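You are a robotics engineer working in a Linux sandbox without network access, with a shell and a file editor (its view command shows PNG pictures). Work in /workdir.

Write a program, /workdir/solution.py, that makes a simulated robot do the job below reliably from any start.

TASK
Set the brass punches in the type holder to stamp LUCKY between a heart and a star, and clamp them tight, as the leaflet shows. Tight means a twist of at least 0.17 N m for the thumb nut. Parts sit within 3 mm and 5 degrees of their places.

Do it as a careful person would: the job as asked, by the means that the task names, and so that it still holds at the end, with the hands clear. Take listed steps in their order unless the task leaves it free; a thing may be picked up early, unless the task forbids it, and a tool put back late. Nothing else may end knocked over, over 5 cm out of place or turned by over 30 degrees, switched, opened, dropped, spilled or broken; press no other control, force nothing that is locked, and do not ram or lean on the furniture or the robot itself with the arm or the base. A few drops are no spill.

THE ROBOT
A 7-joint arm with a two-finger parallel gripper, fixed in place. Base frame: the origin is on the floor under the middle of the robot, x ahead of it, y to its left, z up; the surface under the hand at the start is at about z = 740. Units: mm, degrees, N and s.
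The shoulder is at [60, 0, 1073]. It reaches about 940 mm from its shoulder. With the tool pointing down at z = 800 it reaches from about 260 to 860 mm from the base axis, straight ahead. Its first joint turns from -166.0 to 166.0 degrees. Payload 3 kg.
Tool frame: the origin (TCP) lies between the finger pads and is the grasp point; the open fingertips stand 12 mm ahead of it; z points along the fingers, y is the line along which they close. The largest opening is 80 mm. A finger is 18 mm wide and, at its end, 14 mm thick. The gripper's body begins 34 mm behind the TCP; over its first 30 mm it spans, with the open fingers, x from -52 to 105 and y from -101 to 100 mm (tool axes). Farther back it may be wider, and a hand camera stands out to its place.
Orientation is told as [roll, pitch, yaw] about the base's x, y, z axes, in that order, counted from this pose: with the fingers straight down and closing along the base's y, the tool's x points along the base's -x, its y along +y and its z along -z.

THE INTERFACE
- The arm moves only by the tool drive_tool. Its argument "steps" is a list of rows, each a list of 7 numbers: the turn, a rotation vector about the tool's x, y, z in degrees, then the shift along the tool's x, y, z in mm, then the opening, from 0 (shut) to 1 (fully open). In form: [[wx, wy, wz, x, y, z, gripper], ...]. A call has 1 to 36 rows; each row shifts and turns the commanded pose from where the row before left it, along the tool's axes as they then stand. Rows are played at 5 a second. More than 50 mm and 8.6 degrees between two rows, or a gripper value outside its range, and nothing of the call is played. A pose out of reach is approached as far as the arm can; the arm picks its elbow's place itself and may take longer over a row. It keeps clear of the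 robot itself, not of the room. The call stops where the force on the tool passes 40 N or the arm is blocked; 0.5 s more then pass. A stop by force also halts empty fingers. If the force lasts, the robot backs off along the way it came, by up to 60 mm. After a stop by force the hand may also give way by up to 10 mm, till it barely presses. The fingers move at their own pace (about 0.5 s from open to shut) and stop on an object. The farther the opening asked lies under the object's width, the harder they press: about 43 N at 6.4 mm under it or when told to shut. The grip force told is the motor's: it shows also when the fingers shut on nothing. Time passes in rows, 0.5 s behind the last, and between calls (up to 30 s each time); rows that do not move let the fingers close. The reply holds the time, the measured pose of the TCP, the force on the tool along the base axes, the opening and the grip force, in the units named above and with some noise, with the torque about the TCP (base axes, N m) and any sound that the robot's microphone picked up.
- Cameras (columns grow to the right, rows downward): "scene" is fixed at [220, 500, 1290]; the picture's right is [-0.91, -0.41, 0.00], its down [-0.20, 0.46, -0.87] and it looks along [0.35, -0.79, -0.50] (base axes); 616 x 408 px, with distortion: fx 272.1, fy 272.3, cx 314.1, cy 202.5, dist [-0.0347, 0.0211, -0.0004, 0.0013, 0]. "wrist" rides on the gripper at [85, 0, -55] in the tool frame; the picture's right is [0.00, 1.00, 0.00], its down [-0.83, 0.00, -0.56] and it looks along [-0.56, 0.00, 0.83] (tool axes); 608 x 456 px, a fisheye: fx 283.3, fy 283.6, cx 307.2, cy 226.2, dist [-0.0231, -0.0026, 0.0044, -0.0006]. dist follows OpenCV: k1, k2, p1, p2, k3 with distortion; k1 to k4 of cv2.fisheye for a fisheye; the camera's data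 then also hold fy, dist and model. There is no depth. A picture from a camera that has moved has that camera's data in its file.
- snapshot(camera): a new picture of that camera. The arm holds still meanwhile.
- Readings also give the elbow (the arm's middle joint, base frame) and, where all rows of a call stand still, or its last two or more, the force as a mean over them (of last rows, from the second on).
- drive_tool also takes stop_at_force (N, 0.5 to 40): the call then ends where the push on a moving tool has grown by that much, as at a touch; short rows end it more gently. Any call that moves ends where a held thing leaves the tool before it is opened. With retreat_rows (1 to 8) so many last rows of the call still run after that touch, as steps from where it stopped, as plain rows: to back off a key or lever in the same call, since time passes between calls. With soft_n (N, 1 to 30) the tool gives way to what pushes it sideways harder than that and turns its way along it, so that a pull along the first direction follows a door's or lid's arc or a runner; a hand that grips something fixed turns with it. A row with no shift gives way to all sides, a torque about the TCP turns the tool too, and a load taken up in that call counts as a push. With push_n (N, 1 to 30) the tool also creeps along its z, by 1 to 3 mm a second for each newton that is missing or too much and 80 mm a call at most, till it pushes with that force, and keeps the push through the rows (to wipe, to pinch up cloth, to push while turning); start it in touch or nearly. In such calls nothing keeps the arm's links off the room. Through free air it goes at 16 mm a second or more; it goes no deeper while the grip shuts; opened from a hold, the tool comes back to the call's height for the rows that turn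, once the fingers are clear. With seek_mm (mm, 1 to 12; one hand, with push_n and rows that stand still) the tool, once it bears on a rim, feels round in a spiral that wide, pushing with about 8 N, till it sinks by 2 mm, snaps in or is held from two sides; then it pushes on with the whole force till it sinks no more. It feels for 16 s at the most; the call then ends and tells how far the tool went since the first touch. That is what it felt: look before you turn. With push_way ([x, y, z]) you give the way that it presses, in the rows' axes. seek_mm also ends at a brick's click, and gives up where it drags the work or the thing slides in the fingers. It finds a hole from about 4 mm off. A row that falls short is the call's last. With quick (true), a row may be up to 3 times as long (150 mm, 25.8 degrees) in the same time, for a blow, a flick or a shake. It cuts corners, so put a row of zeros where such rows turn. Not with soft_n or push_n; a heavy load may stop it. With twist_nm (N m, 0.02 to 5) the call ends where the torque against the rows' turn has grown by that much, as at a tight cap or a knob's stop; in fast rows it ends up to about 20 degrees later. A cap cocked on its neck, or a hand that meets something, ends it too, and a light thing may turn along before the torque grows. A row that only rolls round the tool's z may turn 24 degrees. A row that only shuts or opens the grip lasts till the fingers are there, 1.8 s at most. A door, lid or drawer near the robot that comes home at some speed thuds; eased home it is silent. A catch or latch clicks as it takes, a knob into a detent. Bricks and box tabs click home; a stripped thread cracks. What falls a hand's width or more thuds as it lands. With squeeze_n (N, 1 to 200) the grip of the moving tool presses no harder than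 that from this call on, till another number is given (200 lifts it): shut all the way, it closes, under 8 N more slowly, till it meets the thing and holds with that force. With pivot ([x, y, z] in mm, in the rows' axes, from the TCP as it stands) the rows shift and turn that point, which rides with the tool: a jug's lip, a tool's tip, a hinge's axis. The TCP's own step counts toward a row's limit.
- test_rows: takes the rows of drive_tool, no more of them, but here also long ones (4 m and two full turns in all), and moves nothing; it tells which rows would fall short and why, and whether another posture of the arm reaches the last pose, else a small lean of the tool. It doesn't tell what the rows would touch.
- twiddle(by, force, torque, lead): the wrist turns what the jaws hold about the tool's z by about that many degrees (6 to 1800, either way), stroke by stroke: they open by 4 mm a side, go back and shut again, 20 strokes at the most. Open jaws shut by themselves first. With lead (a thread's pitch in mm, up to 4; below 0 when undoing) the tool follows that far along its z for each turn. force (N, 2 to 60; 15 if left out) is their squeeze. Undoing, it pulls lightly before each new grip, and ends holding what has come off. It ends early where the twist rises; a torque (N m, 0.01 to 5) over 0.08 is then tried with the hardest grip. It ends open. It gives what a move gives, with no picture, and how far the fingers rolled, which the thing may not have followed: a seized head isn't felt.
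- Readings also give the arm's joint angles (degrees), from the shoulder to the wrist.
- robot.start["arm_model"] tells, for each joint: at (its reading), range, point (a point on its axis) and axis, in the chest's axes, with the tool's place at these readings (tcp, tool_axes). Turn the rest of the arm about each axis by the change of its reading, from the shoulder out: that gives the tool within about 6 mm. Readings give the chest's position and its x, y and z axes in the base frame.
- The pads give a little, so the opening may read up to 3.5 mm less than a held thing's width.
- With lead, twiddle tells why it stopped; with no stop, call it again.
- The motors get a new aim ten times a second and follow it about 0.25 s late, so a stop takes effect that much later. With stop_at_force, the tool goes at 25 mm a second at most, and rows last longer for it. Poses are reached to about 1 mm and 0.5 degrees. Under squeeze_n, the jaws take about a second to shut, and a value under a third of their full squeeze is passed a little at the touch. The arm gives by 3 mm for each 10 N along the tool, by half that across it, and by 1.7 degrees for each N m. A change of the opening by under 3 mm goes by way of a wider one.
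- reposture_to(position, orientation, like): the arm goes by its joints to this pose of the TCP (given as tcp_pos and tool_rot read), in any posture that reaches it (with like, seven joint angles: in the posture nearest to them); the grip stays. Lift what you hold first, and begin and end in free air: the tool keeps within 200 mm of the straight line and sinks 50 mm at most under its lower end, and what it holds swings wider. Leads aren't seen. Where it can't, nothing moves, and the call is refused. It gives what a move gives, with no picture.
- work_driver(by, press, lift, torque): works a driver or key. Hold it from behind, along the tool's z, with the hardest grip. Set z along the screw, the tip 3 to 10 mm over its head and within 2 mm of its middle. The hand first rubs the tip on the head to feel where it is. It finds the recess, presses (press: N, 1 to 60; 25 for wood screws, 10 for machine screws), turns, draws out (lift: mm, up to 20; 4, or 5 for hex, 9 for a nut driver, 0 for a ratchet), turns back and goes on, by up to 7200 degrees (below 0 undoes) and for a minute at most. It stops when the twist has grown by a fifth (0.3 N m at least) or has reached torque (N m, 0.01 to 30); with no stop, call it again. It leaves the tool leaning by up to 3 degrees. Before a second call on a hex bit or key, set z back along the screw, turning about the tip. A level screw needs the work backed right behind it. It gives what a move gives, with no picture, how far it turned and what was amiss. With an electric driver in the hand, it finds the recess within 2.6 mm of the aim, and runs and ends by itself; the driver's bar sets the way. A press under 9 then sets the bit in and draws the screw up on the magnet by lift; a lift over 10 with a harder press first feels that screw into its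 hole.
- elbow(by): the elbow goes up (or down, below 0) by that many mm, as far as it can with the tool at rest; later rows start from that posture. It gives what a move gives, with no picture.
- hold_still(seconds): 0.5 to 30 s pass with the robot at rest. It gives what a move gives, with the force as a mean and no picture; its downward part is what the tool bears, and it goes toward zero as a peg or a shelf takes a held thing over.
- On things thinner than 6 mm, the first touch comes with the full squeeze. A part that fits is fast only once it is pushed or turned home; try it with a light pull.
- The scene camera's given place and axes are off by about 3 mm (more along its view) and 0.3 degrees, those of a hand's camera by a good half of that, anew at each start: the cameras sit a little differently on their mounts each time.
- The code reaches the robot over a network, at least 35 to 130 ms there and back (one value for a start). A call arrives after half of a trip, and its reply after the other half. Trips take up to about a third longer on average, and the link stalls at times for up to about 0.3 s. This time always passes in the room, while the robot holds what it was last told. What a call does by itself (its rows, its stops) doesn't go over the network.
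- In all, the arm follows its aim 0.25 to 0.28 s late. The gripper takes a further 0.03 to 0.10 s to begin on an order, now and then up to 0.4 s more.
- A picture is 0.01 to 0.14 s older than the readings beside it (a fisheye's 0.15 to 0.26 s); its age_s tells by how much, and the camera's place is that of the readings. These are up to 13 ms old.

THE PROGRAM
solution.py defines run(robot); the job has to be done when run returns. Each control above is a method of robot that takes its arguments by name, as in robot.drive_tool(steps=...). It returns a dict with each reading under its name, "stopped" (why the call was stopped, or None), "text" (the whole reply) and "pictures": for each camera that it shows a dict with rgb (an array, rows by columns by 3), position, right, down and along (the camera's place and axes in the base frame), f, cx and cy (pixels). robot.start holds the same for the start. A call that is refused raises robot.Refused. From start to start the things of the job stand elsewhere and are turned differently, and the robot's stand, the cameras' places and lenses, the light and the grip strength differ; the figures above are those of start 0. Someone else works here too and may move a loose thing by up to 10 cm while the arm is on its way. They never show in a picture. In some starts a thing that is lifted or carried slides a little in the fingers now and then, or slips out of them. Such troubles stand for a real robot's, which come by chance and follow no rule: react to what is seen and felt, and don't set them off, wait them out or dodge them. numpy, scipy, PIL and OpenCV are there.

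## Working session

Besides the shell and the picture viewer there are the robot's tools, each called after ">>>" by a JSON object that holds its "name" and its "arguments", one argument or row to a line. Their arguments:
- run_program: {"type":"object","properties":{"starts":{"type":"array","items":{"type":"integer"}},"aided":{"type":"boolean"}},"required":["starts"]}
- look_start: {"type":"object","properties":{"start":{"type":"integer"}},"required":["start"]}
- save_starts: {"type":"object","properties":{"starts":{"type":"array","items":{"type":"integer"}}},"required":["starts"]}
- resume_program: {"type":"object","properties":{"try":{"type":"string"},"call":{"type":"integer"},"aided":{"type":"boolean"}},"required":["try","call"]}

Start 0 reads:
clock: 0.0
tcp_pos: [443.3, -197.5, 1087.7]
tool_rot: [0.0, 0.0, 0.0]
force: [0.2, -0.5, 0.8]
wrist_torque: [-0.01, 0.02, 0.01]
width: 79.9
grip_force: 0.1
joint angles: [-7.3, -22.1, -18.4, 138.1, -7.7, 63.2, -21.0]
elbow: [11.6, -21.9, 1396.3]
chest position: [-0.2, 0.1, 1072.9]
chest axes: [[1.0, 0.0, 0.0], [0.0, 1.0, 0.0], [0.0, 0.0, 1.0]]
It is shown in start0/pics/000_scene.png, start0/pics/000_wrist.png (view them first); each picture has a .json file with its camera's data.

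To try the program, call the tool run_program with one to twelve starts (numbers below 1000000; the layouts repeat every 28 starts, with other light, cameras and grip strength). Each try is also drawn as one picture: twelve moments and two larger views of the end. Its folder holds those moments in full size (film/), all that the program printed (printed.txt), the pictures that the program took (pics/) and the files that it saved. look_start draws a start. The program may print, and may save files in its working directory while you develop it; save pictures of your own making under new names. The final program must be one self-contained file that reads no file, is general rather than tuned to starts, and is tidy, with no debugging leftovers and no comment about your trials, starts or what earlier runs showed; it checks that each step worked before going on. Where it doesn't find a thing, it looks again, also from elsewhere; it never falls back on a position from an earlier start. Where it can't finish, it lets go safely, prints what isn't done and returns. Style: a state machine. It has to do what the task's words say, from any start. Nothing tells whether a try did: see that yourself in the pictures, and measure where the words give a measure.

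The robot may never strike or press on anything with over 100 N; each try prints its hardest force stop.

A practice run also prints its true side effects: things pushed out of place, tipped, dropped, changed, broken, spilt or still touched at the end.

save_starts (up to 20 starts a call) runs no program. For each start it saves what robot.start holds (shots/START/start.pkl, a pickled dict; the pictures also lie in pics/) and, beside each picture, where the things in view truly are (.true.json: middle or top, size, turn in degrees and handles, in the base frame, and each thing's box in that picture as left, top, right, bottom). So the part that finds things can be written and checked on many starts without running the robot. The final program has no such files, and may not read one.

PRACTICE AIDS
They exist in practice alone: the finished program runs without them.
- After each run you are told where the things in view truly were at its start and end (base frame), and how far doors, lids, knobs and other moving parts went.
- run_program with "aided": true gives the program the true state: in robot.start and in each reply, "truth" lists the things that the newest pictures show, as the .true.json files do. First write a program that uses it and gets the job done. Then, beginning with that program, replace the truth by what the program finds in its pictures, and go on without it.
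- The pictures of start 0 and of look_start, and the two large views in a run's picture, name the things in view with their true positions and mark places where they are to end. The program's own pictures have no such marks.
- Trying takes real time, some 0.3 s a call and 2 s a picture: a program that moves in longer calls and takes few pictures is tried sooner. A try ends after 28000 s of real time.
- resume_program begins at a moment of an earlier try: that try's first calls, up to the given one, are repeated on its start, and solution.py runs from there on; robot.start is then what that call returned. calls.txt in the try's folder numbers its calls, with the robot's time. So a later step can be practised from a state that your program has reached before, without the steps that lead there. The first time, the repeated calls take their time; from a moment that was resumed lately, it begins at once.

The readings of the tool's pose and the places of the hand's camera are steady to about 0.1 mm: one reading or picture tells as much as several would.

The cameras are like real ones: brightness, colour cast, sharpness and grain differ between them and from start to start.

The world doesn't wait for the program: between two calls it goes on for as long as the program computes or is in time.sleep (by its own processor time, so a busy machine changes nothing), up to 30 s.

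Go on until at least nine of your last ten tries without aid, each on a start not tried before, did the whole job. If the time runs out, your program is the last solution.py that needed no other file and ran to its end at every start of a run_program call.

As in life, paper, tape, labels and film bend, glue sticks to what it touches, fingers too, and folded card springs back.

```bash
cd /workdir; ls -laR . | head -50; cat start0/pics/*.json
```

```text
.:
total 16
drwxr-xr-x  4 agent agent 4096 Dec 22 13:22 .
drwxr-xr-x 22 root  root  4096 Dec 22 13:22 ..
drwxr-xr-x  2 agent agent 4096 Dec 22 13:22 pics
drwxr-xr-x  3 agent agent 4096 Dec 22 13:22 start0

./pics:
total 8
drwxr-xr-x 2 agent agent 4096 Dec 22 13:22 .
drwxr-xr-x 4 agent agent 4096 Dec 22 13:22 ..

./start0:
total 12
drwxr-xr-x 3 agent agent 4096 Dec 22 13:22 .
drwxr-xr-x 4 agent agent 4096 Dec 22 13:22 ..
drwxr-xr-x 2 agent agent 4096 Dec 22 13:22 pics

./start0/pics:
total 620
drwxr-xr-x 2 agent agent   4096 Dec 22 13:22 .
drwxr-xr-x 3 agent agent   4096 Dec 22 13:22 ..
-rw-r--r-- 1 agent agent    275 Jan  1  1970 000_scene.json
-rw-r--r-- 1 agent agent 302211 Jan  1  1970 000_scene.png
-rw-r--r-- 1 agent agent    265 Jan  1  1970 000_wrist.json
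-rw-r--r-- 1 agent agent 314196 Jan  1  1970 000_wrist.png
{"position": [220.0, 500.0, 1290.0], "right": [-0.9126, -0.4089, 0.0], "down": [-0.205, 0.4575, -0.8652], "along": [0.3538, -0.7896, -0.5013], "f": 272.1, "cx": 314.1, "cy": 202.5, "fy": 272.3, "dist": [-0.0347, 0.0211, -0.0004, 0.0013, 0], "model": "radial", "age_s": 0.046}{"position": [357.6, -197.0, 1142.9], "right": [0.0001, 1.0, 0.0], "down": [0.8271, -0.0001, 0.562], "along": [0.562, -0.0, -0.8271], "f": 283.3, "cx": 307.2, "cy": 226.2, "fy": 283.6, "dist": [-0.0231, -0.0026, 0.0044, -0.0006], "model": "fisheye", "age_s": 0.233}
```

View /workdir/start0/pics/000_scene.png

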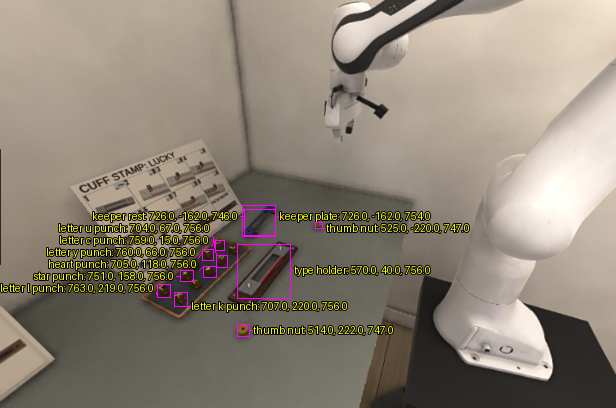

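View /workdir/start0/pics/000_wrist.png

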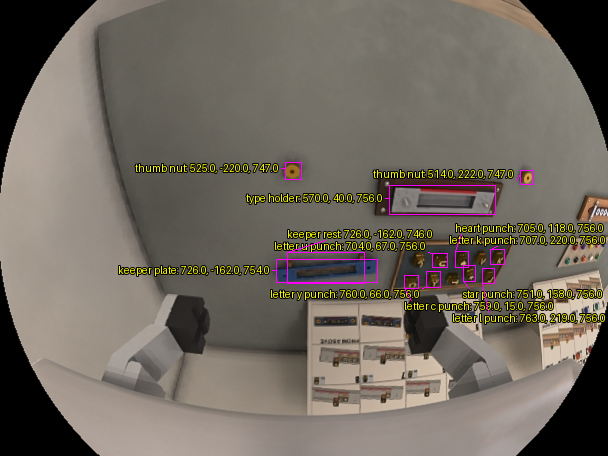

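>>> {"name": "save_starts", "arguments": {
  "starts": [0,1,2,3,4,5,6,7,8,9,10,11,12,13]
}}

```text
shots/0: start.pkl, pics/000_scene.true.json, pics/000_wrist.true.json
shots/1: start.pkl, pics/000_scene.true.json, pics/000_wrist.true.json
shots/2: start.pkl, pics/000_scene.true.json, pics/000_wrist.true.json
shots/3: start.pkl, pics/000_scene.true.json, pics/000_wrist.true.json
shots/4: start.pkl, pics/000_scene.true.json, pics/000_wrist.true.json
shots/5: start.pkl, pics/000_scene.true.json, pics/000_wrist.true.json
shots/6: start.pkl, pics/000_scene.true.json, pics/000_wrist.true.json
shots/7: start.pkl, pics/000_scene.true.json, pics/000_wrist.true.json
shots/8: start.pkl, pics/000_scene.true.json, pics/000_wrist.true.json
shots/9: start.pkl, pics/000_scene.true.json, pics/000_wrist.true.json
shots/10: start.pkl, pics/000_scene.true.json, pics/000_wrist.true.json
shots/11: start.pkl, pics/000_scene.true.json, pics/000_wrist.true.json
shots/12: start.pkl, pics/000_scene.true.json, pics/000_wrist.true.json
shots/13: start.pkl, pics/000_scene.true.json, pics/000_wrist.true.json
```

>>> {"name": "look_start", "arguments": {
  "start": 1
}}

```text
clock: 0.0
tcp_pos: [399.0, 276.1, 983.6]
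tool_rot: [0.0, 0.0, 0.0]
force: [0.0, 0.4, -0.7]
wrist_torque: [-0.02, 0.01, -0.01]
width: 80.1
grip_force: 0.0
joint angles: [38.6, -11.8, 0.5, 146.0, 0.1, 45.8, 39.0]
elbow: [73.1, 10.5, 1399.9]
chest position: [0.0, -0.1, 1073.1]
chest axes: [[1.0, 0.0004, 0.0], [-0.0004, 1.0, 0.0], [0.0, 0.0, 1.0]]
pictures: runs/002_start1/pics/000_scene.png, runs/002_start1/pics/000_wrist.png
```

```bash
cd /workdir; ls -R shots/0; cat shots/0/pics/000_wrist.true.json; echo; cat shots/0/pics/000_scene.true.json; python3 -c "
import pickle
d=pickle.load(open('shots/0/start.pkl','rb'))
for k,v in d.items():
    if k!='pictures': print(k,v)
for k,v in d['pictures'].items():
    print(k,{a:(b if a!='rgb' else b.shape) for a,b in v.items()})
"; nproc; free -g; python3 -c "import cv2,scipy,numpy;print(cv2.__version__,scipy.__version__,numpy.__version__)"; pip list 2>/dev/null
```

```text
shots/0:
pics
start.pkl

shots/0/pics:
000_scene.json
000_scene.png
000_scene.true.json
000_wrist.json
000_wrist.png
000_wrist.true.json
{"time_s": 0.0, "things": [{"name": "star punch", "centre": [751.0, 158.0, 756.0], "size": [16.0, 26.0, 23.0], "yaw": -75.0, "tilt": 0, "foot_top_z": [744.0, 767.0], "box": [463, 265, 475, 281]}, {"name": "letter y punch", "centre": [760.0, 66.0, 756.0], "size": [16.0, 26.0, 23.0], "yaw": 92.0, "tilt": 0, "foot_top_z": [744.0, 767.0], "box": [426, 271, 440, 287]}, {"name": "letter k punch", "centre": [707.0, 220.0, 756.0], "size": [16.0, 26.0, 23.0], "yaw": -91.0, "tilt": 0, "foot_top_z": [744.0, 767.0], "box": [490, 249, 504, 264]}, {"name": "letter c punch", "centre": [759.0, 15.0, 756.0], "size": [16.0, 26.0, 23.0], "yaw": 179.0, "tilt": 0, "foot_top_z": [744.0, 767.0], "box": [404, 275, 418, 288]}, {"name": "letter u punch", "centre": [704.0, 67.0, 756.0], "size":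 [16.0, 26.0, 23.0], "yaw": -1.0, "tilt": 0, "foot_top_z": [744.0, 767.0], "box": [432, 253, 447, 267]}, {"name": "letter l punch", "centre": [763.0, 219.0, 756.0], "size": [16.0, 26.0, 23.0], "yaw": 89.0, "tilt": 0, "foot_top_z": [744.0, 767.0], "box": [482, 268, 494, 283]}, {"name": "heart punch", "centre": [705.0, 118.0, 756.0], "size": [16.0, 26.0, 23.0], "yaw": -87.0, "tilt": 0, "foot_top_z": [744.0, 767.0], "box": [455, 251, 468, 267]}, {"name": "keeper plate", "centre": [726.0, -162.0, 754.0], "size": [190.0, 33.0, 5.0], "yaw": -84.0, "tilt": 0, "foot_top_z": [752.0, 757.0], "box": [276, 259, 377, 282]}, {"name": "thumb nut", "centre": [514.0, 222.0, 747.0], "size": [24.0, 24.0, 14.0], "yaw": -24.0, "tilt": 0, "foot_top_z": [740.0, 754.0], "box": [520, 170, 533, 184]}, {"name": "thumb nut", "centre": [525.0, -220.0, 747.0], "size": [24.0, 24.0, 14.0], "yaw": 124.0, "tilt": 0, "foot_top_z": [740.0, 754.0], "box": [285, 162, 301, 179]}, {"name": "type holder", "centre": [570.0, 40.0, 756.0], "size": [200.0, 44.0, 33.0], "yaw": -90.0, "tilt": 0, "foot_top_z": [740.0, 773.0], "box": [389, 185, 495, 214]}, {"name": "keeper rest", "centre": [726.0, -162.0, 746.0], "size": [142.0, 52.0, 12.0], "yaw": -84.0, "tilt": 0, "foot_top_z": [740.0, 752.0], "box": [287, 252, 364, 283]}]}
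{"time_s": 0.0, "things": [{"name": "star punch", "centre": [751.0, 158.0, 756.0], "size": [16.0, 26.0, 23.0], "yaw": -75.0, "tilt": 0, "foot_top_z": [744.0, 767.0], "box": [180, 270, 193, 281]}, {"name": "letter y punch", "centre": [760.0, 66.0, 756.0], "size": [16.0, 26.0, 23.0], "yaw": 92.0, "tilt": 0, "foot_top_z": [744.0, 767.0], "box": [202, 249, 213, 260]}, {"name": "letter k punch", "centre": [707.0, 220.0, 756.0], "size": [16.0, 26.0, 23.0], "yaw": -91.0, "tilt": 0, "foot_top_z": [744.0, 767.0], "box": [174, 292, 187, 306]}, {"name": "letter c punch", "centre": [759.0, 15.0, 756.0], "size": [16.0, 26.0, 23.0], "yaw": 179.0, "tilt": 0, "foot_top_z": [744.0, 767.0], "box": [215, 240, 224, 250]}, {"name": "letter u punch", "centre": [704.0, 67.0, 756.0], "size": [16.0, 26.0, 23.0], "yaw": -1.0, "tilt": 0, "foot_top_z": [744.0, 767.0], "box": [216, 255, 227, 267]}, {"name": "letter l punch", "centre": [763.0, 219.0, 756.0], "size": [16.0, 26.0, 23.0], "yaw": 89.0, "tilt": 0, "foot_top_z": [744.0, 767.0], "box": [157, 284, 170, 297]}, {"name": "heart punch", "centre": [705.0, 118.0, 756.0], "size": [16.0, 26.0, 23.0], "yaw": -87.0, "tilt": 0, "foot_top_z": [744.0, 767.0], "box": [203, 266, 216, 277]}, {"name": "keeper plate", "centre": [726.0, -162.0, 754.0], "size": [190.0, 33.0, 5.0], "yaw": -84.0, "tilt": 0, "foot_top_z": [752.0, 757.0], "box": [242, 205, 275, 236]}, {"name": "thumb nut", "centre": [514.0, 222.0, 747.0], "size": [24.0, 24.0, 14.0], "yaw": -24.0, "tilt": 0, "foot_top_z": [740.0, 754.0], "box": [237, 324, 249, 336]}, {"name": "thumb nut", "centre": [525.0, -220.0, 747.0], "size": [24.0, 24.0, 14.0], "yaw": 124.0, "tilt": 0, "foot_top_z": [740.0, 754.0], "box": [315, 222, 322, 228]}, {"name": "type holder", "centre": [570.0, 40.0, 756.0], "size": [200.0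, 44.0, 33.0], "yaw": -90.0, "tilt": 0, "foot_top_z": [740.0, 773.0], "box": [237, 244, 290, 298]}, {"name": "keeper rest", "centre": [726.0, -162.0, 746.0], "size": [142.0, 52.0, 12.0], "yaw": -84.0, "tilt": 0, "foot_top_z": [740.0, 752.0], "box": [244, 209, 275, 235]}]}stopped None
text clock: 0.0
tcp_pos: [443.3, -197.5, 1087.7]
tool_rot: [0.0, 0.0, 0.0]
force: [0.2, -0.5, 0.8]
wrist_torque: [-0.01, 0.02, 0.01]
width: 79.9
grip_force: 0.1
joint angles: [-7.3, -22.1, -18.4, 138.1, -7.7, 63.2, -21.0]
elbow: [11.6, -21.9, 1396.3]
chest position: [-0.2, 0.1, 1072.9]
chest axes: [[1.0, 0.0, 0.0], [0.0, 1.0, 0.0], [0.0, 0.0, 1.0]]
clock 0.0
tcp_pos [443.3, -197.5, 1087.7]
tool_rot [0.0, 0.0, 0.0]
force [0.2, -0.5, 0.8]
wrist_torque [-0.01, 0.02, 0.01]
width 79.9
grip_force 0.1
joint angles [-7.3, -22.1, -18.4, 138.1, -7.7, 63.2, -21.0]
elbow [11.6, -21.9, 1396.3]
chest position [-0.2, 0.1, 1072.9]
chest axes [[1.0, 0.0, 0.0], [0.0, 1.0, 0.0], [0.0, 0.0, 1.0]]
arm_model {'at': [-7.3, -22.14, -18.43, 138.14, -7.66, 63.18, -20.99], 'range': [[-164.0, 164.0], [-99.0, 99.0], [-164.0, 164.0], [6.0, 174.0], [-164.0, 164.0], [-33.0, 179.0], [-209.0, 119.0]], 'point': [[60.0, 0.0, 0.0], [60.0, 0.0, 0.0], [-58.1, 15.1, 292.7], [10.5, -20.0, 322.2], [360.9, -166.1, 221.9], [360.9, -166.1, 221.9], [443.1, -197.6, 114.8]], 'axis': [[0.0, 0.0, 1.0], [0.1271, 0.9919, 0.0], [-0.3738, 0.0479, 0.9263], [0.4111, 0.9038, 0.1192], [0.8332, -0.3195, -0.4513], [0.3581, 0.9337, 0.0002], [0.0, 0.0002, -1.0]], 'slides': [False, False, False, False, False, False, False], 'tcp': [443.1, -197.6, 14.8], 'tool_axes': [[-1.0, -0.0001, 0.0], [-0.0001, 1.0, 0.0002], [0.0, 0.0002, -1.0]]}
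scene {'position': array([ 220.,  500., 1290.]), 'right': array([-0.9126, -0.4089,  0.    ]), 'down': array([-0.205 ,  0.4575, -0.8652]), 'along': array([ 0.3538, -0.7896, -0.5013]), 'f': 272.1, 'cx': 314.1, 'cy': 202.5, 'fy': 272.3, 'dist': array([-0.0347,  0.0211, -0.0004,  0.0013,  0.    ]), 'model': 'radial', 'age_s': 0.046, 'rgb': (408, 616, 3)}
wrist {'position': array([ 357.6, -197. , 1142.9]), 'right': array([1.e-04, 1.e+00, 0.e+00]), 'down': array([ 8.271e-01, -1.000e-04,  5.620e-01]), 'along': array([ 0.562 , -0.    , -0.8271]), 'f': 283.3, 'cx': 307.2, 'cy': 226.2, 'fy': 283.6, 'dist': array([-0.0231, -0.0026,  0.0044, -0.0006]), 'model': 'fisheye', 'age_s': 0.233, 'rgb': (456, 608, 3)}
2
               total        used        free      shared  buff/cache   available
Mem:               3           0           3           0           0           3
Swap:              0           0           0
4.12.0 1.16.1 2.3.5
```

View /workdir/runs/002_start1/pics/000_scene.png

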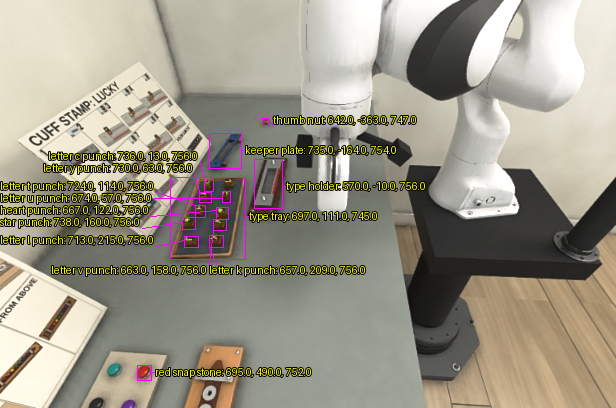

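View /workdir/runs/002_start1/pics/000_wrist.png

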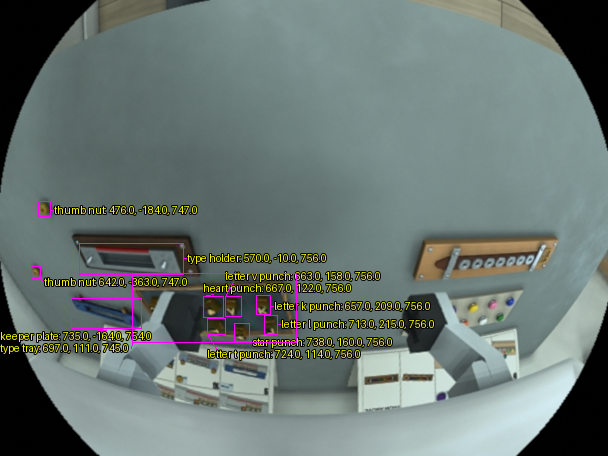

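>>> {"name": "save_starts", "arguments": {
  "starts": [14,15,16,17,18,19,20,21,22,23,24,25,26,27]
}}

```text
shots/14: start.pkl, pics/000_scene.true.json, pics/000_wrist.true.json
shots/15: start.pkl, pics/000_scene.true.json, pics/000_wrist.true.json
shots/16: start.pkl, pics/000_scene.true.json, pics/000_wrist.true.json
shots/17: start.pkl, pics/000_scene.true.json, pics/000_wrist.true.json
shots/18: start.pkl, pics/000_scene.true.json, pics/000_wrist.true.json
shots/19: start.pkl, pics/000_scene.true.json, pics/000_wrist.true.json
shots/20: start.pkl, pics/000_scene.true.json, pics/000_wrist.true.json
shots/21: start.pkl, pics/000_scene.true.json, pics/000_wrist.true.json
shots/22: start.pkl, pics/000_scene.true.json, pics/000_wrist.true.json
shots/23: start.pkl, pics/000_scene.true.json, pics/000_wrist.true.json
shots/24: start.pkl, pics/000_scene.true.json, pics/000_wrist.true.json
shots/25: start.pkl, pics/000_scene.true.json, pics/000_wrist.true.json
shots/26: start.pkl, pics/000_scene.true.json, pics/000_wrist.true.json
shots/27: start.pkl, pics/000_scene.true.json, pics/000_wrist.true.json
```

```bash
cd /workdir; cat > survey.py <<'E'
import json,pickle
for s in range(28):
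    d=pickle.load(open(f'shots/{s}/start.pkl','rb'))
    T={}
    for c in ('scene','wrist'):
        for t in json.load(open(f'shots/{s}/pics/000_{c}.true.json'))['things']:
            T[(t['name'],tuple(t['centre']))]=t
    print('==',s,d['tcp_pos'],d['tool_rot'],d['chest position'],d['pictures']['scene']['position'],d['pictures']['wrist']['f'],d['pictures']['wrist']['rgb'].shape, d['pictures']['wrist']['model'])
    print('; '.join(f"{t['name'].replace(' punch','').replace('letter ','')} {int(t['centre'][0])},{int(t['centre'][1])},{int(t['centre'][2])} y{int(t['yaw'])}" for k,t in sorted(T.items())))
E
python3 survey.py
```

```text
== 0 [443.3, -197.5, 1087.7] [0.0, 0.0, 0.0] [-0.2, 0.1, 1072.9] [ 220.  500. 1290.] 283.3 (456, 608, 3) fisheye
heart 705,118,756 y-87; keeper plate 726,-162,754 y-84; keeper rest 726,-162,746 y-84; c 759,15,756 y179; k 707,220,756 y-91; l 763,219,756 y89; u 704,67,756 y-1; y 760,66,756 y92; star 751,158,756 y-75; thumb nut 514,222,747 y-24; thumb nut 525,-220,747 y124; type holder 570,40,756 y-90
== 1 [399.0, 276.1, 983.6] [0.0, 0.0, 0.0] [0.0, -0.1, 1073.1] [ 400.  650. 1290.] 283.3 (456, 608, 3) fisheye
heart 667,122,756 y-57; keeper plate 735,-164,754 y-96; c 736,13,756 y-174; k 657,209,756 y-84; l 713,215,756 y96; t 724,114,756 y6; u 674,57,756 y6; v 663,158,756 y96; y 730,63,756 y99; red snap stone 695,490,752 y-90; star 738,160,756 y101; thumb nut 476,-184,747 y-154; thumb nut 642,-363,747 y131; type holder 570,-10,756 y-90; type tray 697,111,745 y-84
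== 2 [467.4, 130.0, 1023.9] [0.0, 0.0, 0.0] [-0.0, -0.0, 1073.0] [  50. -500. 1450.] 283.3 (456, 608, 3) fisheye
heart 408,619,756 y-34; keeper plate 674,486,754 y-39; c 523,600,756 y-128; k 328,682,756 y-38; l 360,750,756 y-36; u 465,587,756 y-175; y 483,631,756 y145; star 419,701,756 y59; thumb nut 543,308,747 y35; thumb nut 547,434,747 y38; type holder 410,467,756 y-45
== 3 [-3.7, 443.8, 1013.5] [0.0, 0.0, 0.0] [-0.1, -0.1, 1072.9] [ 400.  650. 1450.] 283.3 (456, 608, 3) fisheye
heart 405,646,756 y-40; keeper plate 665,417,754 y-22; c 518,615,756 y-134; k 320,720,756 y173; l 371,757,756 y136; u 442,611,756 y46; y 481,651,756 y139; star 408,722,756 y-50; thumb nut 377,573,747 y-125; thumb nut 398,368,747 y-158
== 4 [359.8, 325.5, 1042.6] [0.0, 0.0, 0.0] [0.0, -0.1, 1073.1] [  50.  650. 1450.] 283.3 (456, 608, 3) fisheye
heart 395,642,756 y128; keeper plate 638,472,754 y-41; keeper rest 638,472,746 y-41; c 509,605,756 y-81; j 454,555,756 y-50; k 310,699,756 y-45; l 350,739,756 y135; u 418,591,756 y45; v 346,663,756 y135; y 458,630,756 y138; star 388,723,756 y47; thumb nut 349,404,747 y-48; thumb nut 509,365,747 y135; type holder 375,502,756 y-45; type tray 402,647,745 y-45
== 5 [183.4, 357.0, 1063.6] [0.0, 0.0, 0.0] [-0.1, -0.0, 1073.0] [ 400.  650. 1450.] 283.3 (456, 608, 3) fisheye
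heart 433,574,756 y-38; keeper plate 722,348,754 y-14; c 550,560,756 y161; k 357,642,756 y-42; l 394,684,756 y138; u 472,514,756 y-54; y 508,581,756 y141; star 432,650,756 y-48; thumb nut 481,301,747 y-105; thumb nut 587,401,747 y40; type holder 445,431,756 y-45
== 6 [110.1, 371.3, 1037.3] [0.0, 0.0, 0.0] [-0.1, 0.0, 1073.1] [ 400.  650. 1450.] 283.3 (456, 608, 3) fisheye
heart 388,628,756 y-44; keeper plate 627,450,754 y-36; c 511,603,756 y25; k 320,704,756 y-48; l 361,741,756 y132; u 427,604,756 y77; y 464,628,756 y135; star 396,704,756 y-54; thumb nut 530,454,747 y-43; thumb nut 546,338,747 y159; type holder 410,467,756 y-45
== 7 [225.9, 437.2, 979.0] [0.0, 0.0, 0.0] [-0.1, 0.1, 1073.0] [ 400.  650. 1290.] 283.3 (456, 608, 3) fisheye
heart 310,709,756 y-38; keeper plate 572,542,754 y-52; keeper rest 572,542,746 y-52; c 435,683,756 y-114; j 386,641,756 y-47; k 235,777,756 y-42; l 272,819,756 y138; t 348,750,756 y48; u 348,675,756 y48; v 272,743,756 y138; y 386,716,756 y141; star 324,791,756 y-121; thumb nut 385,364,747 y171; thumb nut 436,575,747 y-118; type holder 304,573,756 y-45; type tray 329,730,745 y-42
== 8 [362.1, 411.7, 1024.8] [0.0, 0.0, 0.0] [0.0, 0.0, 1073.0] [ 400.  500. 1450.] 283.3 (456, 608, 3) fisheye
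heart 412,637,756 y-41; keeper plate 646,497,754 y-51; keeper rest 646,497,746 y-51; c 524,604,756 y-135; j 484,565,756 y-50; k 340,710,756 y-45; l 396,741,756 y-81; t 452,677,756 y45; u 448,601,756 y45; v 376,674,756 y135; y 488,641,756 y138; star 430,716,756 y77; thumb nut 550,356,747 y-143; thumb nut 617,279,747 y-62; type holder 375,502,756 y-45; type tray 432,657,745 y-45
== 9 [483.9, 23.7, 1056.1] [0.0, 0.0, 0.0] [0.1, 0.1, 1073.1] [  50.  500. 1290.] 283.3 (456, 608, 3) fisheye
heart 710,314,756 y-85; keeper plate 740,-38,754 y-87; keeper rest 740,-38,746 y-87; c 767,213,756 y-179; j 711,212,756 y-94; k 709,416,756 y-89; l 765,417,756 y91; u 711,263,756 y1; y 749,273,756 y-164; star 765,366,756 y-95; thumb nut 562,-1,747 y-13; thumb nut 653,101,747 y66; type holder 570,190,756 y-90
== 10 [177.3, 434.2, 989.0] [0.0, 0.0, 0.0] [-0.0, 0.1, 1073.0] [  50.  500. 1450.] 283.3 (456, 608, 3) fisheye
heart 333,654,756 y67; keeper plate 670,478,754 y-44; c 456,650,756 y-130; j 421,607,756 y-45; k 264,738,756 y-40; l 300,781,756 y140; t 378,715,756 y50; u 381,639,756 y50; v 303,705,756 y140; y 417,682,756 y143; star 339,748,756 y-46; thumb nut 510,574,747 y29; thumb nut 616,436,747 y107; type holder 375,502,756 y-45; type tray 360,694,745 y-40
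== 11 [321.9, 450.7, 1008.1] [0.0, 0.0, 0.0] [0.1, -0.0, 1072.7] [ 400.  650. 1450.] 283.3 (456, 608, 3) fisheye
heart 661,149,756 y117; keeper plate 651,-169,754 y-90; c 725,37,756 y176; k 684,244,756 y-94; l 740,240,756 y86; u 673,92,756 y-4; y 719,86,756 y-12; star 736,189,756 y-100; thumb nut 491,-25,747 y-133; thumb nut 636,-42,747 y-88
== 12 [155.5, 437.8, 992.5] [0.0, 0.0, 0.0] [-0.1, -0.1, 1073.0] [ 400.  650. 1450.] 283.3 (456, 608, 3) fisheye
heart 459,628,756 y-34; keeper plate 734,411,754 y-63; c 574,609,756 y-128; k 379,690,756 y-38; l 427,746,756 y25; u 499,596,756 y52; v 419,659,756 y142; y 534,641,756 y145; star 453,703,756 y-44; thumb nut 576,343,747 y-64; thumb nut 614,510,747 y-58; type holder 445,502,756 y-45
== 13 [271.2, 423.5, 1050.2] [0.0, 0.0, 0.0] [0.1, 0.1, 1072.9] [ 400.  650. 1290.] 283.3 (456, 608, 3) fisheye
heart 384,634,756 y-38; keeper plate 572,370,754 y-60; keeper rest 572,370,746 y-60; c 497,606,756 y-132; j 459,565,756 y-47; k 308,727,756 y59; l 347,744,756 y138; t 422,675,756 y48; u 420,624,756 y-39; v 346,668,756 y138; y 459,641,756 y141; star 384,710,756 y-48; thumb nut 519,495,747 y-41; thumb nut 648,412,747 y-130; type holder 375,502,756 y-45; type tray 403,655,745 y-42
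== 14 [62.1, 500.2, 988.6] [0.0, 0.0, 0.0] [0.0, 0.0, 1072.8] [ 400.  650. 1450.] 283.3 (456, 608, 3) fisheye
heart 438,627,756 y-39; keeper plate 706,440,754 y-54; c 550,598,756 y-133; k 363,697,756 y-43; l 402,738,756 y137; u 475,592,756 y47; v 400,662,756 y137; y 513,633,756 y140; star 439,703,756 y-49; thumb nut 542,343,747 y-172; thumb nut 574,301,747 y18; type holder 410,467,756 y-45
== 15 [380.2, 151.3, 1004.1] [0.0, 0.0, 0.0] [0.0, 0.2, 1073.1] [  50.  650. 1290.] 283.3 (456, 608, 3) fisheye
heart 684,286,756 y-81; keeper plate 734,-11,754 y-109; c 749,190,756 y-175; j 694,184,756 y-90; k 675,388,756 y-85; l 731,393,756 y95; u 689,235,756 y5; v 680,337,756 y95; y 764,242,756 y-7; star 735,342,756 y-91; thumb nut 492,53,747 y-147; thumb nut 632,-97,747 y119; type holder 570,140,756 y-90; type tray 712,289,745 y-85
== 16 [133.1, 369.3, 1057.0] [0.0, 0.0, 0.0] [0.0, -0.1, 1073.0] [ 400.  650. 1450.] 283.3 (456, 608, 3) fisheye
heart 394,630,756 y-43; keeper plate 607,452,754 y-55; c 505,594,756 y-137; k 325,705,756 y-47; l 365,743,756 y133; u 429,593,756 y43; y 485,632,756 y47; star 400,706,756 y-53; thumb nut 555,204,747 y-13; thumb nut 565,279,747 y-33; type holder 445,431,756 y-45
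== 17 [464.0, -142.0, 1064.5] [0.0, 0.0, 0.0] [0.1, -0.1, 1072.9] [  50.  650. 1290.] 283.3 (456, 608, 3) fisheye
heart 706,86,756 y133; keeper plate 675,-269,754 y-77; keeper rest 675,-269,746 y-77; c 750,-20,756 y179; j 694,-19,756 y-96; k 696,185,756 y-91; l 752,184,756 y89; u 708,15,756 y-117; y 750,31,756 y92; star 751,133,756 y-97; thumb nut 485,-51,747 y-71; thumb nut 516,-274,747 y84; type holder 570,-10,756 y-90
== 18 [20.3, 450.6, 1000.2] [0.0, 0.0, 0.0] [0.0, -0.1, 1073.0] [  50.  500. 1450.] 283.3 (456, 608, 3) fisheye
heart 484,567,756 y-37; keeper plate 733,374,754 y-44; c 598,544,756 y-131; k 419,630,756 y161; l 443,676,756 y139; u 523,534,756 y49; y 559,577,756 y142; star 482,643,756 y-47; thumb nut 547,295,747 y-88; thumb nut 659,489,747 y-162
== 19 [385.1, 406.4, 990.9] [0.0, 0.0, 0.0] [-0.0, 0.1, 1073.0] [ 400.  500. 1450.] 283.3 (456, 608, 3) fisheye
heart 703,284,756 y-89; keeper plate 765,-56,754 y-87; c 755,180,756 y177; k 708,386,756 y-93; l 764,384,756 y87; u 701,233,756 y-3; v 706,335,756 y87; y 757,231,756 y90; star 761,333,756 y-99; thumb nut 475,-56,747 y-47; thumb nut 533,-139,747 y74; type holder 570,140,756 y-90; type tray 731,283,745 y-93
== 20 [290.3, 434.1, 1054.1] [0.0, 0.0, 0.0] [0.1, 0.0, 1073.0] [  50.  650. 1290.] 283.3 (456, 608, 3) fisheye
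heart 383,629,756 y36; keeper plate 623,490,754 y-43; c 502,571,756 y-159; j 465,550,756 y-53; k 329,703,756 y-48; l 370,728,756 y-170; t 439,664,756 y42; u 431,588,756 y42; v 363,664,756 y132; y 452,622,756 y-135; star 405,702,756 y-54; thumb nut 492,378,747 y16; thumb nut 578,368,747 y-169; type holder 375,502,756 y-45; type tray 418,645,745 y-48
== 21 [198.5, 438.9, 1080.2] [0.0, 0.0, 0.0] [-0.0, -0.1, 1073.0] [  50.  650. 1450.] 283.3 (456, 608, 3) fisheye
heart 437,606,756 y-40; keeper plate 703,393,754 y-42; c 549,590,756 y6; k 364,677,756 y-44; l 403,717,756 y136; u 462,557,756 y61; v 400,641,756 y136; y 512,610,756 y139; star 439,681,756 y-50; thumb nut 557,355,747 y-51; thumb nut 630,529,747 y-83; type holder 410,467,756 y-45
== 22 [348.3, -141.1, 1065.0] [0.0, 0.0, 0.0] [0.0, 0.0, 1073.2] [  50.  500. 1290.] 283.3 (456, 608, 3) fisheye
heart 681,227,756 y-76; keeper plate 768,-89,754 y-83; c 753,136,756 y-170; k 654,341,756 y-21; l 719,337,756 y100; u 690,177,756 y10; y 745,186,756 y103; star 725,304,756 y118; thumb nut 595,-130,747 y81; thumb nut 650,-76,747 y-90; type holder 570,90,756 y-90
== 23 [493.0, 32.4, 990.9] [0.0, 0.0, 0.0] [-0.2, 0.1, 1073.0] [  50.  650. 1290.] 283.3 (456, 608, 3) fisheye
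heart 665,168,756 y-170; keeper plate 733,-152,754 y-89; keeper rest 733,-152,746 y-89; c 757,73,756 y-167; j 703,61,756 y-82; k 658,260,756 y-77; l 713,272,756 y103; t 735,173,756 y13; u 691,110,756 y13; v 669,210,756 y103; y 760,122,756 y-23; star 724,222,756 y-83; thumb nut 636,-96,747 y-138; thumb nut 676,-30,747 y85; type holder 570,90,756 y-90; type tray 708,166,745 y-77
== 24 [271.4, -354.3, 1035.9] [0.0, 0.0, 0.0] [0.1, 0.0, 1073.0] [  50.  650. 1290.] 283.3 (456, 608, 3) fisheye
heart 606,-363,756 y-130; keeper plate 427,-608,754 y-139; keeper rest 427,-608,746 y-139; c 575,-476,756 y136; j 535,-436,756 y-139; k 677,-290,756 y-134; l 717,-329,756 y46; u 571,-400,756 y-44; y 627,-441,756 y149; star 689,-352,756 y180; thumb nut 333,-504,747 y-111; thumb nut 379,-549,747 y-19; type holder 467,-339,756 y-135
== 25 [476.0, -53.3, 1087.7] [0.0, 0.0, 0.0] [0.0, 0.1, 1073.0] [ 220.  500. 1450.] 283.3 (456, 608, 3) fisheye
heart 671,123,756 y-80; keeper plate 729,-183,754 y-93; keeper rest 729,-183,746 y-93; c 737,27,756 y-174; j 681,22,756 y-89; k 653,232,756 y-80; l 717,230,756 y96; u 673,82,756 y109; v 666,174,756 y96; y 732,78,756 y99; star 724,189,756 y107; thumb nut 649,-86,747 y-56; thumb nut 668,-253,747 y-92; type holder 570,40,756 y-90; type tray 699,126,745 y-84
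== 26 [441.6, -189.2, 985.4] [0.0, 0.0, 0.0] [0.2, 0.1, 1073.1] [  50.  650. 1290.] 283.3 (456, 608, 3) fisheye
heart 688,194,756 y-84; keeper plate 736,-123,754 y-76; keeper rest 736,-123,746 y-76; c 732,111,756 y-61; j 691,92,756 y-93; k 685,296,756 y-88; l 741,298,756 y92; u 689,143,756 y2; y 745,145,756 y95; star 731,261,756 y-121; thumb nut 649,-111,747 y66; thumb nut 652,-61,747 y26; type holder 570,90,756 y-90
== 27 [478.5, 80.8, 990.6] [0.0, 0.0, 0.0] [0.0, -0.1, 1073.1] [ 400.  650. 1290.] 283.3 (456, 608, 3) fisheye
heart 694,178,756 y-86; keeper plate 714,-208,754 y-78; keeper rest 714,-208,746 y-78; c 751,76,756 y-180; j 695,76,756 y-95; k 694,280,756 y-90; l 750,280,756 y90; t 750,178,756 y0; u 694,127,756 y0; v 694,229,756 y90; y 750,127,756 y93; star 762,218,756 y78; thumb nut 534,-152,747 y73; thumb nut 731,-68,747 y84; type holder 570,40,756 y-90; type tray 722,178,745 y-90
```

```bash
cd /workdir; python3 -c "
import cv2,numpy as np
for c in ('scene','wrist'):
    ims=[cv2.imread(f'shots/{s}/pics/000_{c}.png') for s in range(12)]
    ims=[cv2.resize(i,(608,456 if c=='wrist' else 408)) for i in ims]
    cv2.imwrite(f'pics/all_{c}.png',np.vstack([np.hstack(ims[i:i+3]) for i in range(0,12,3)]))
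"
```

```text
(no output)
```

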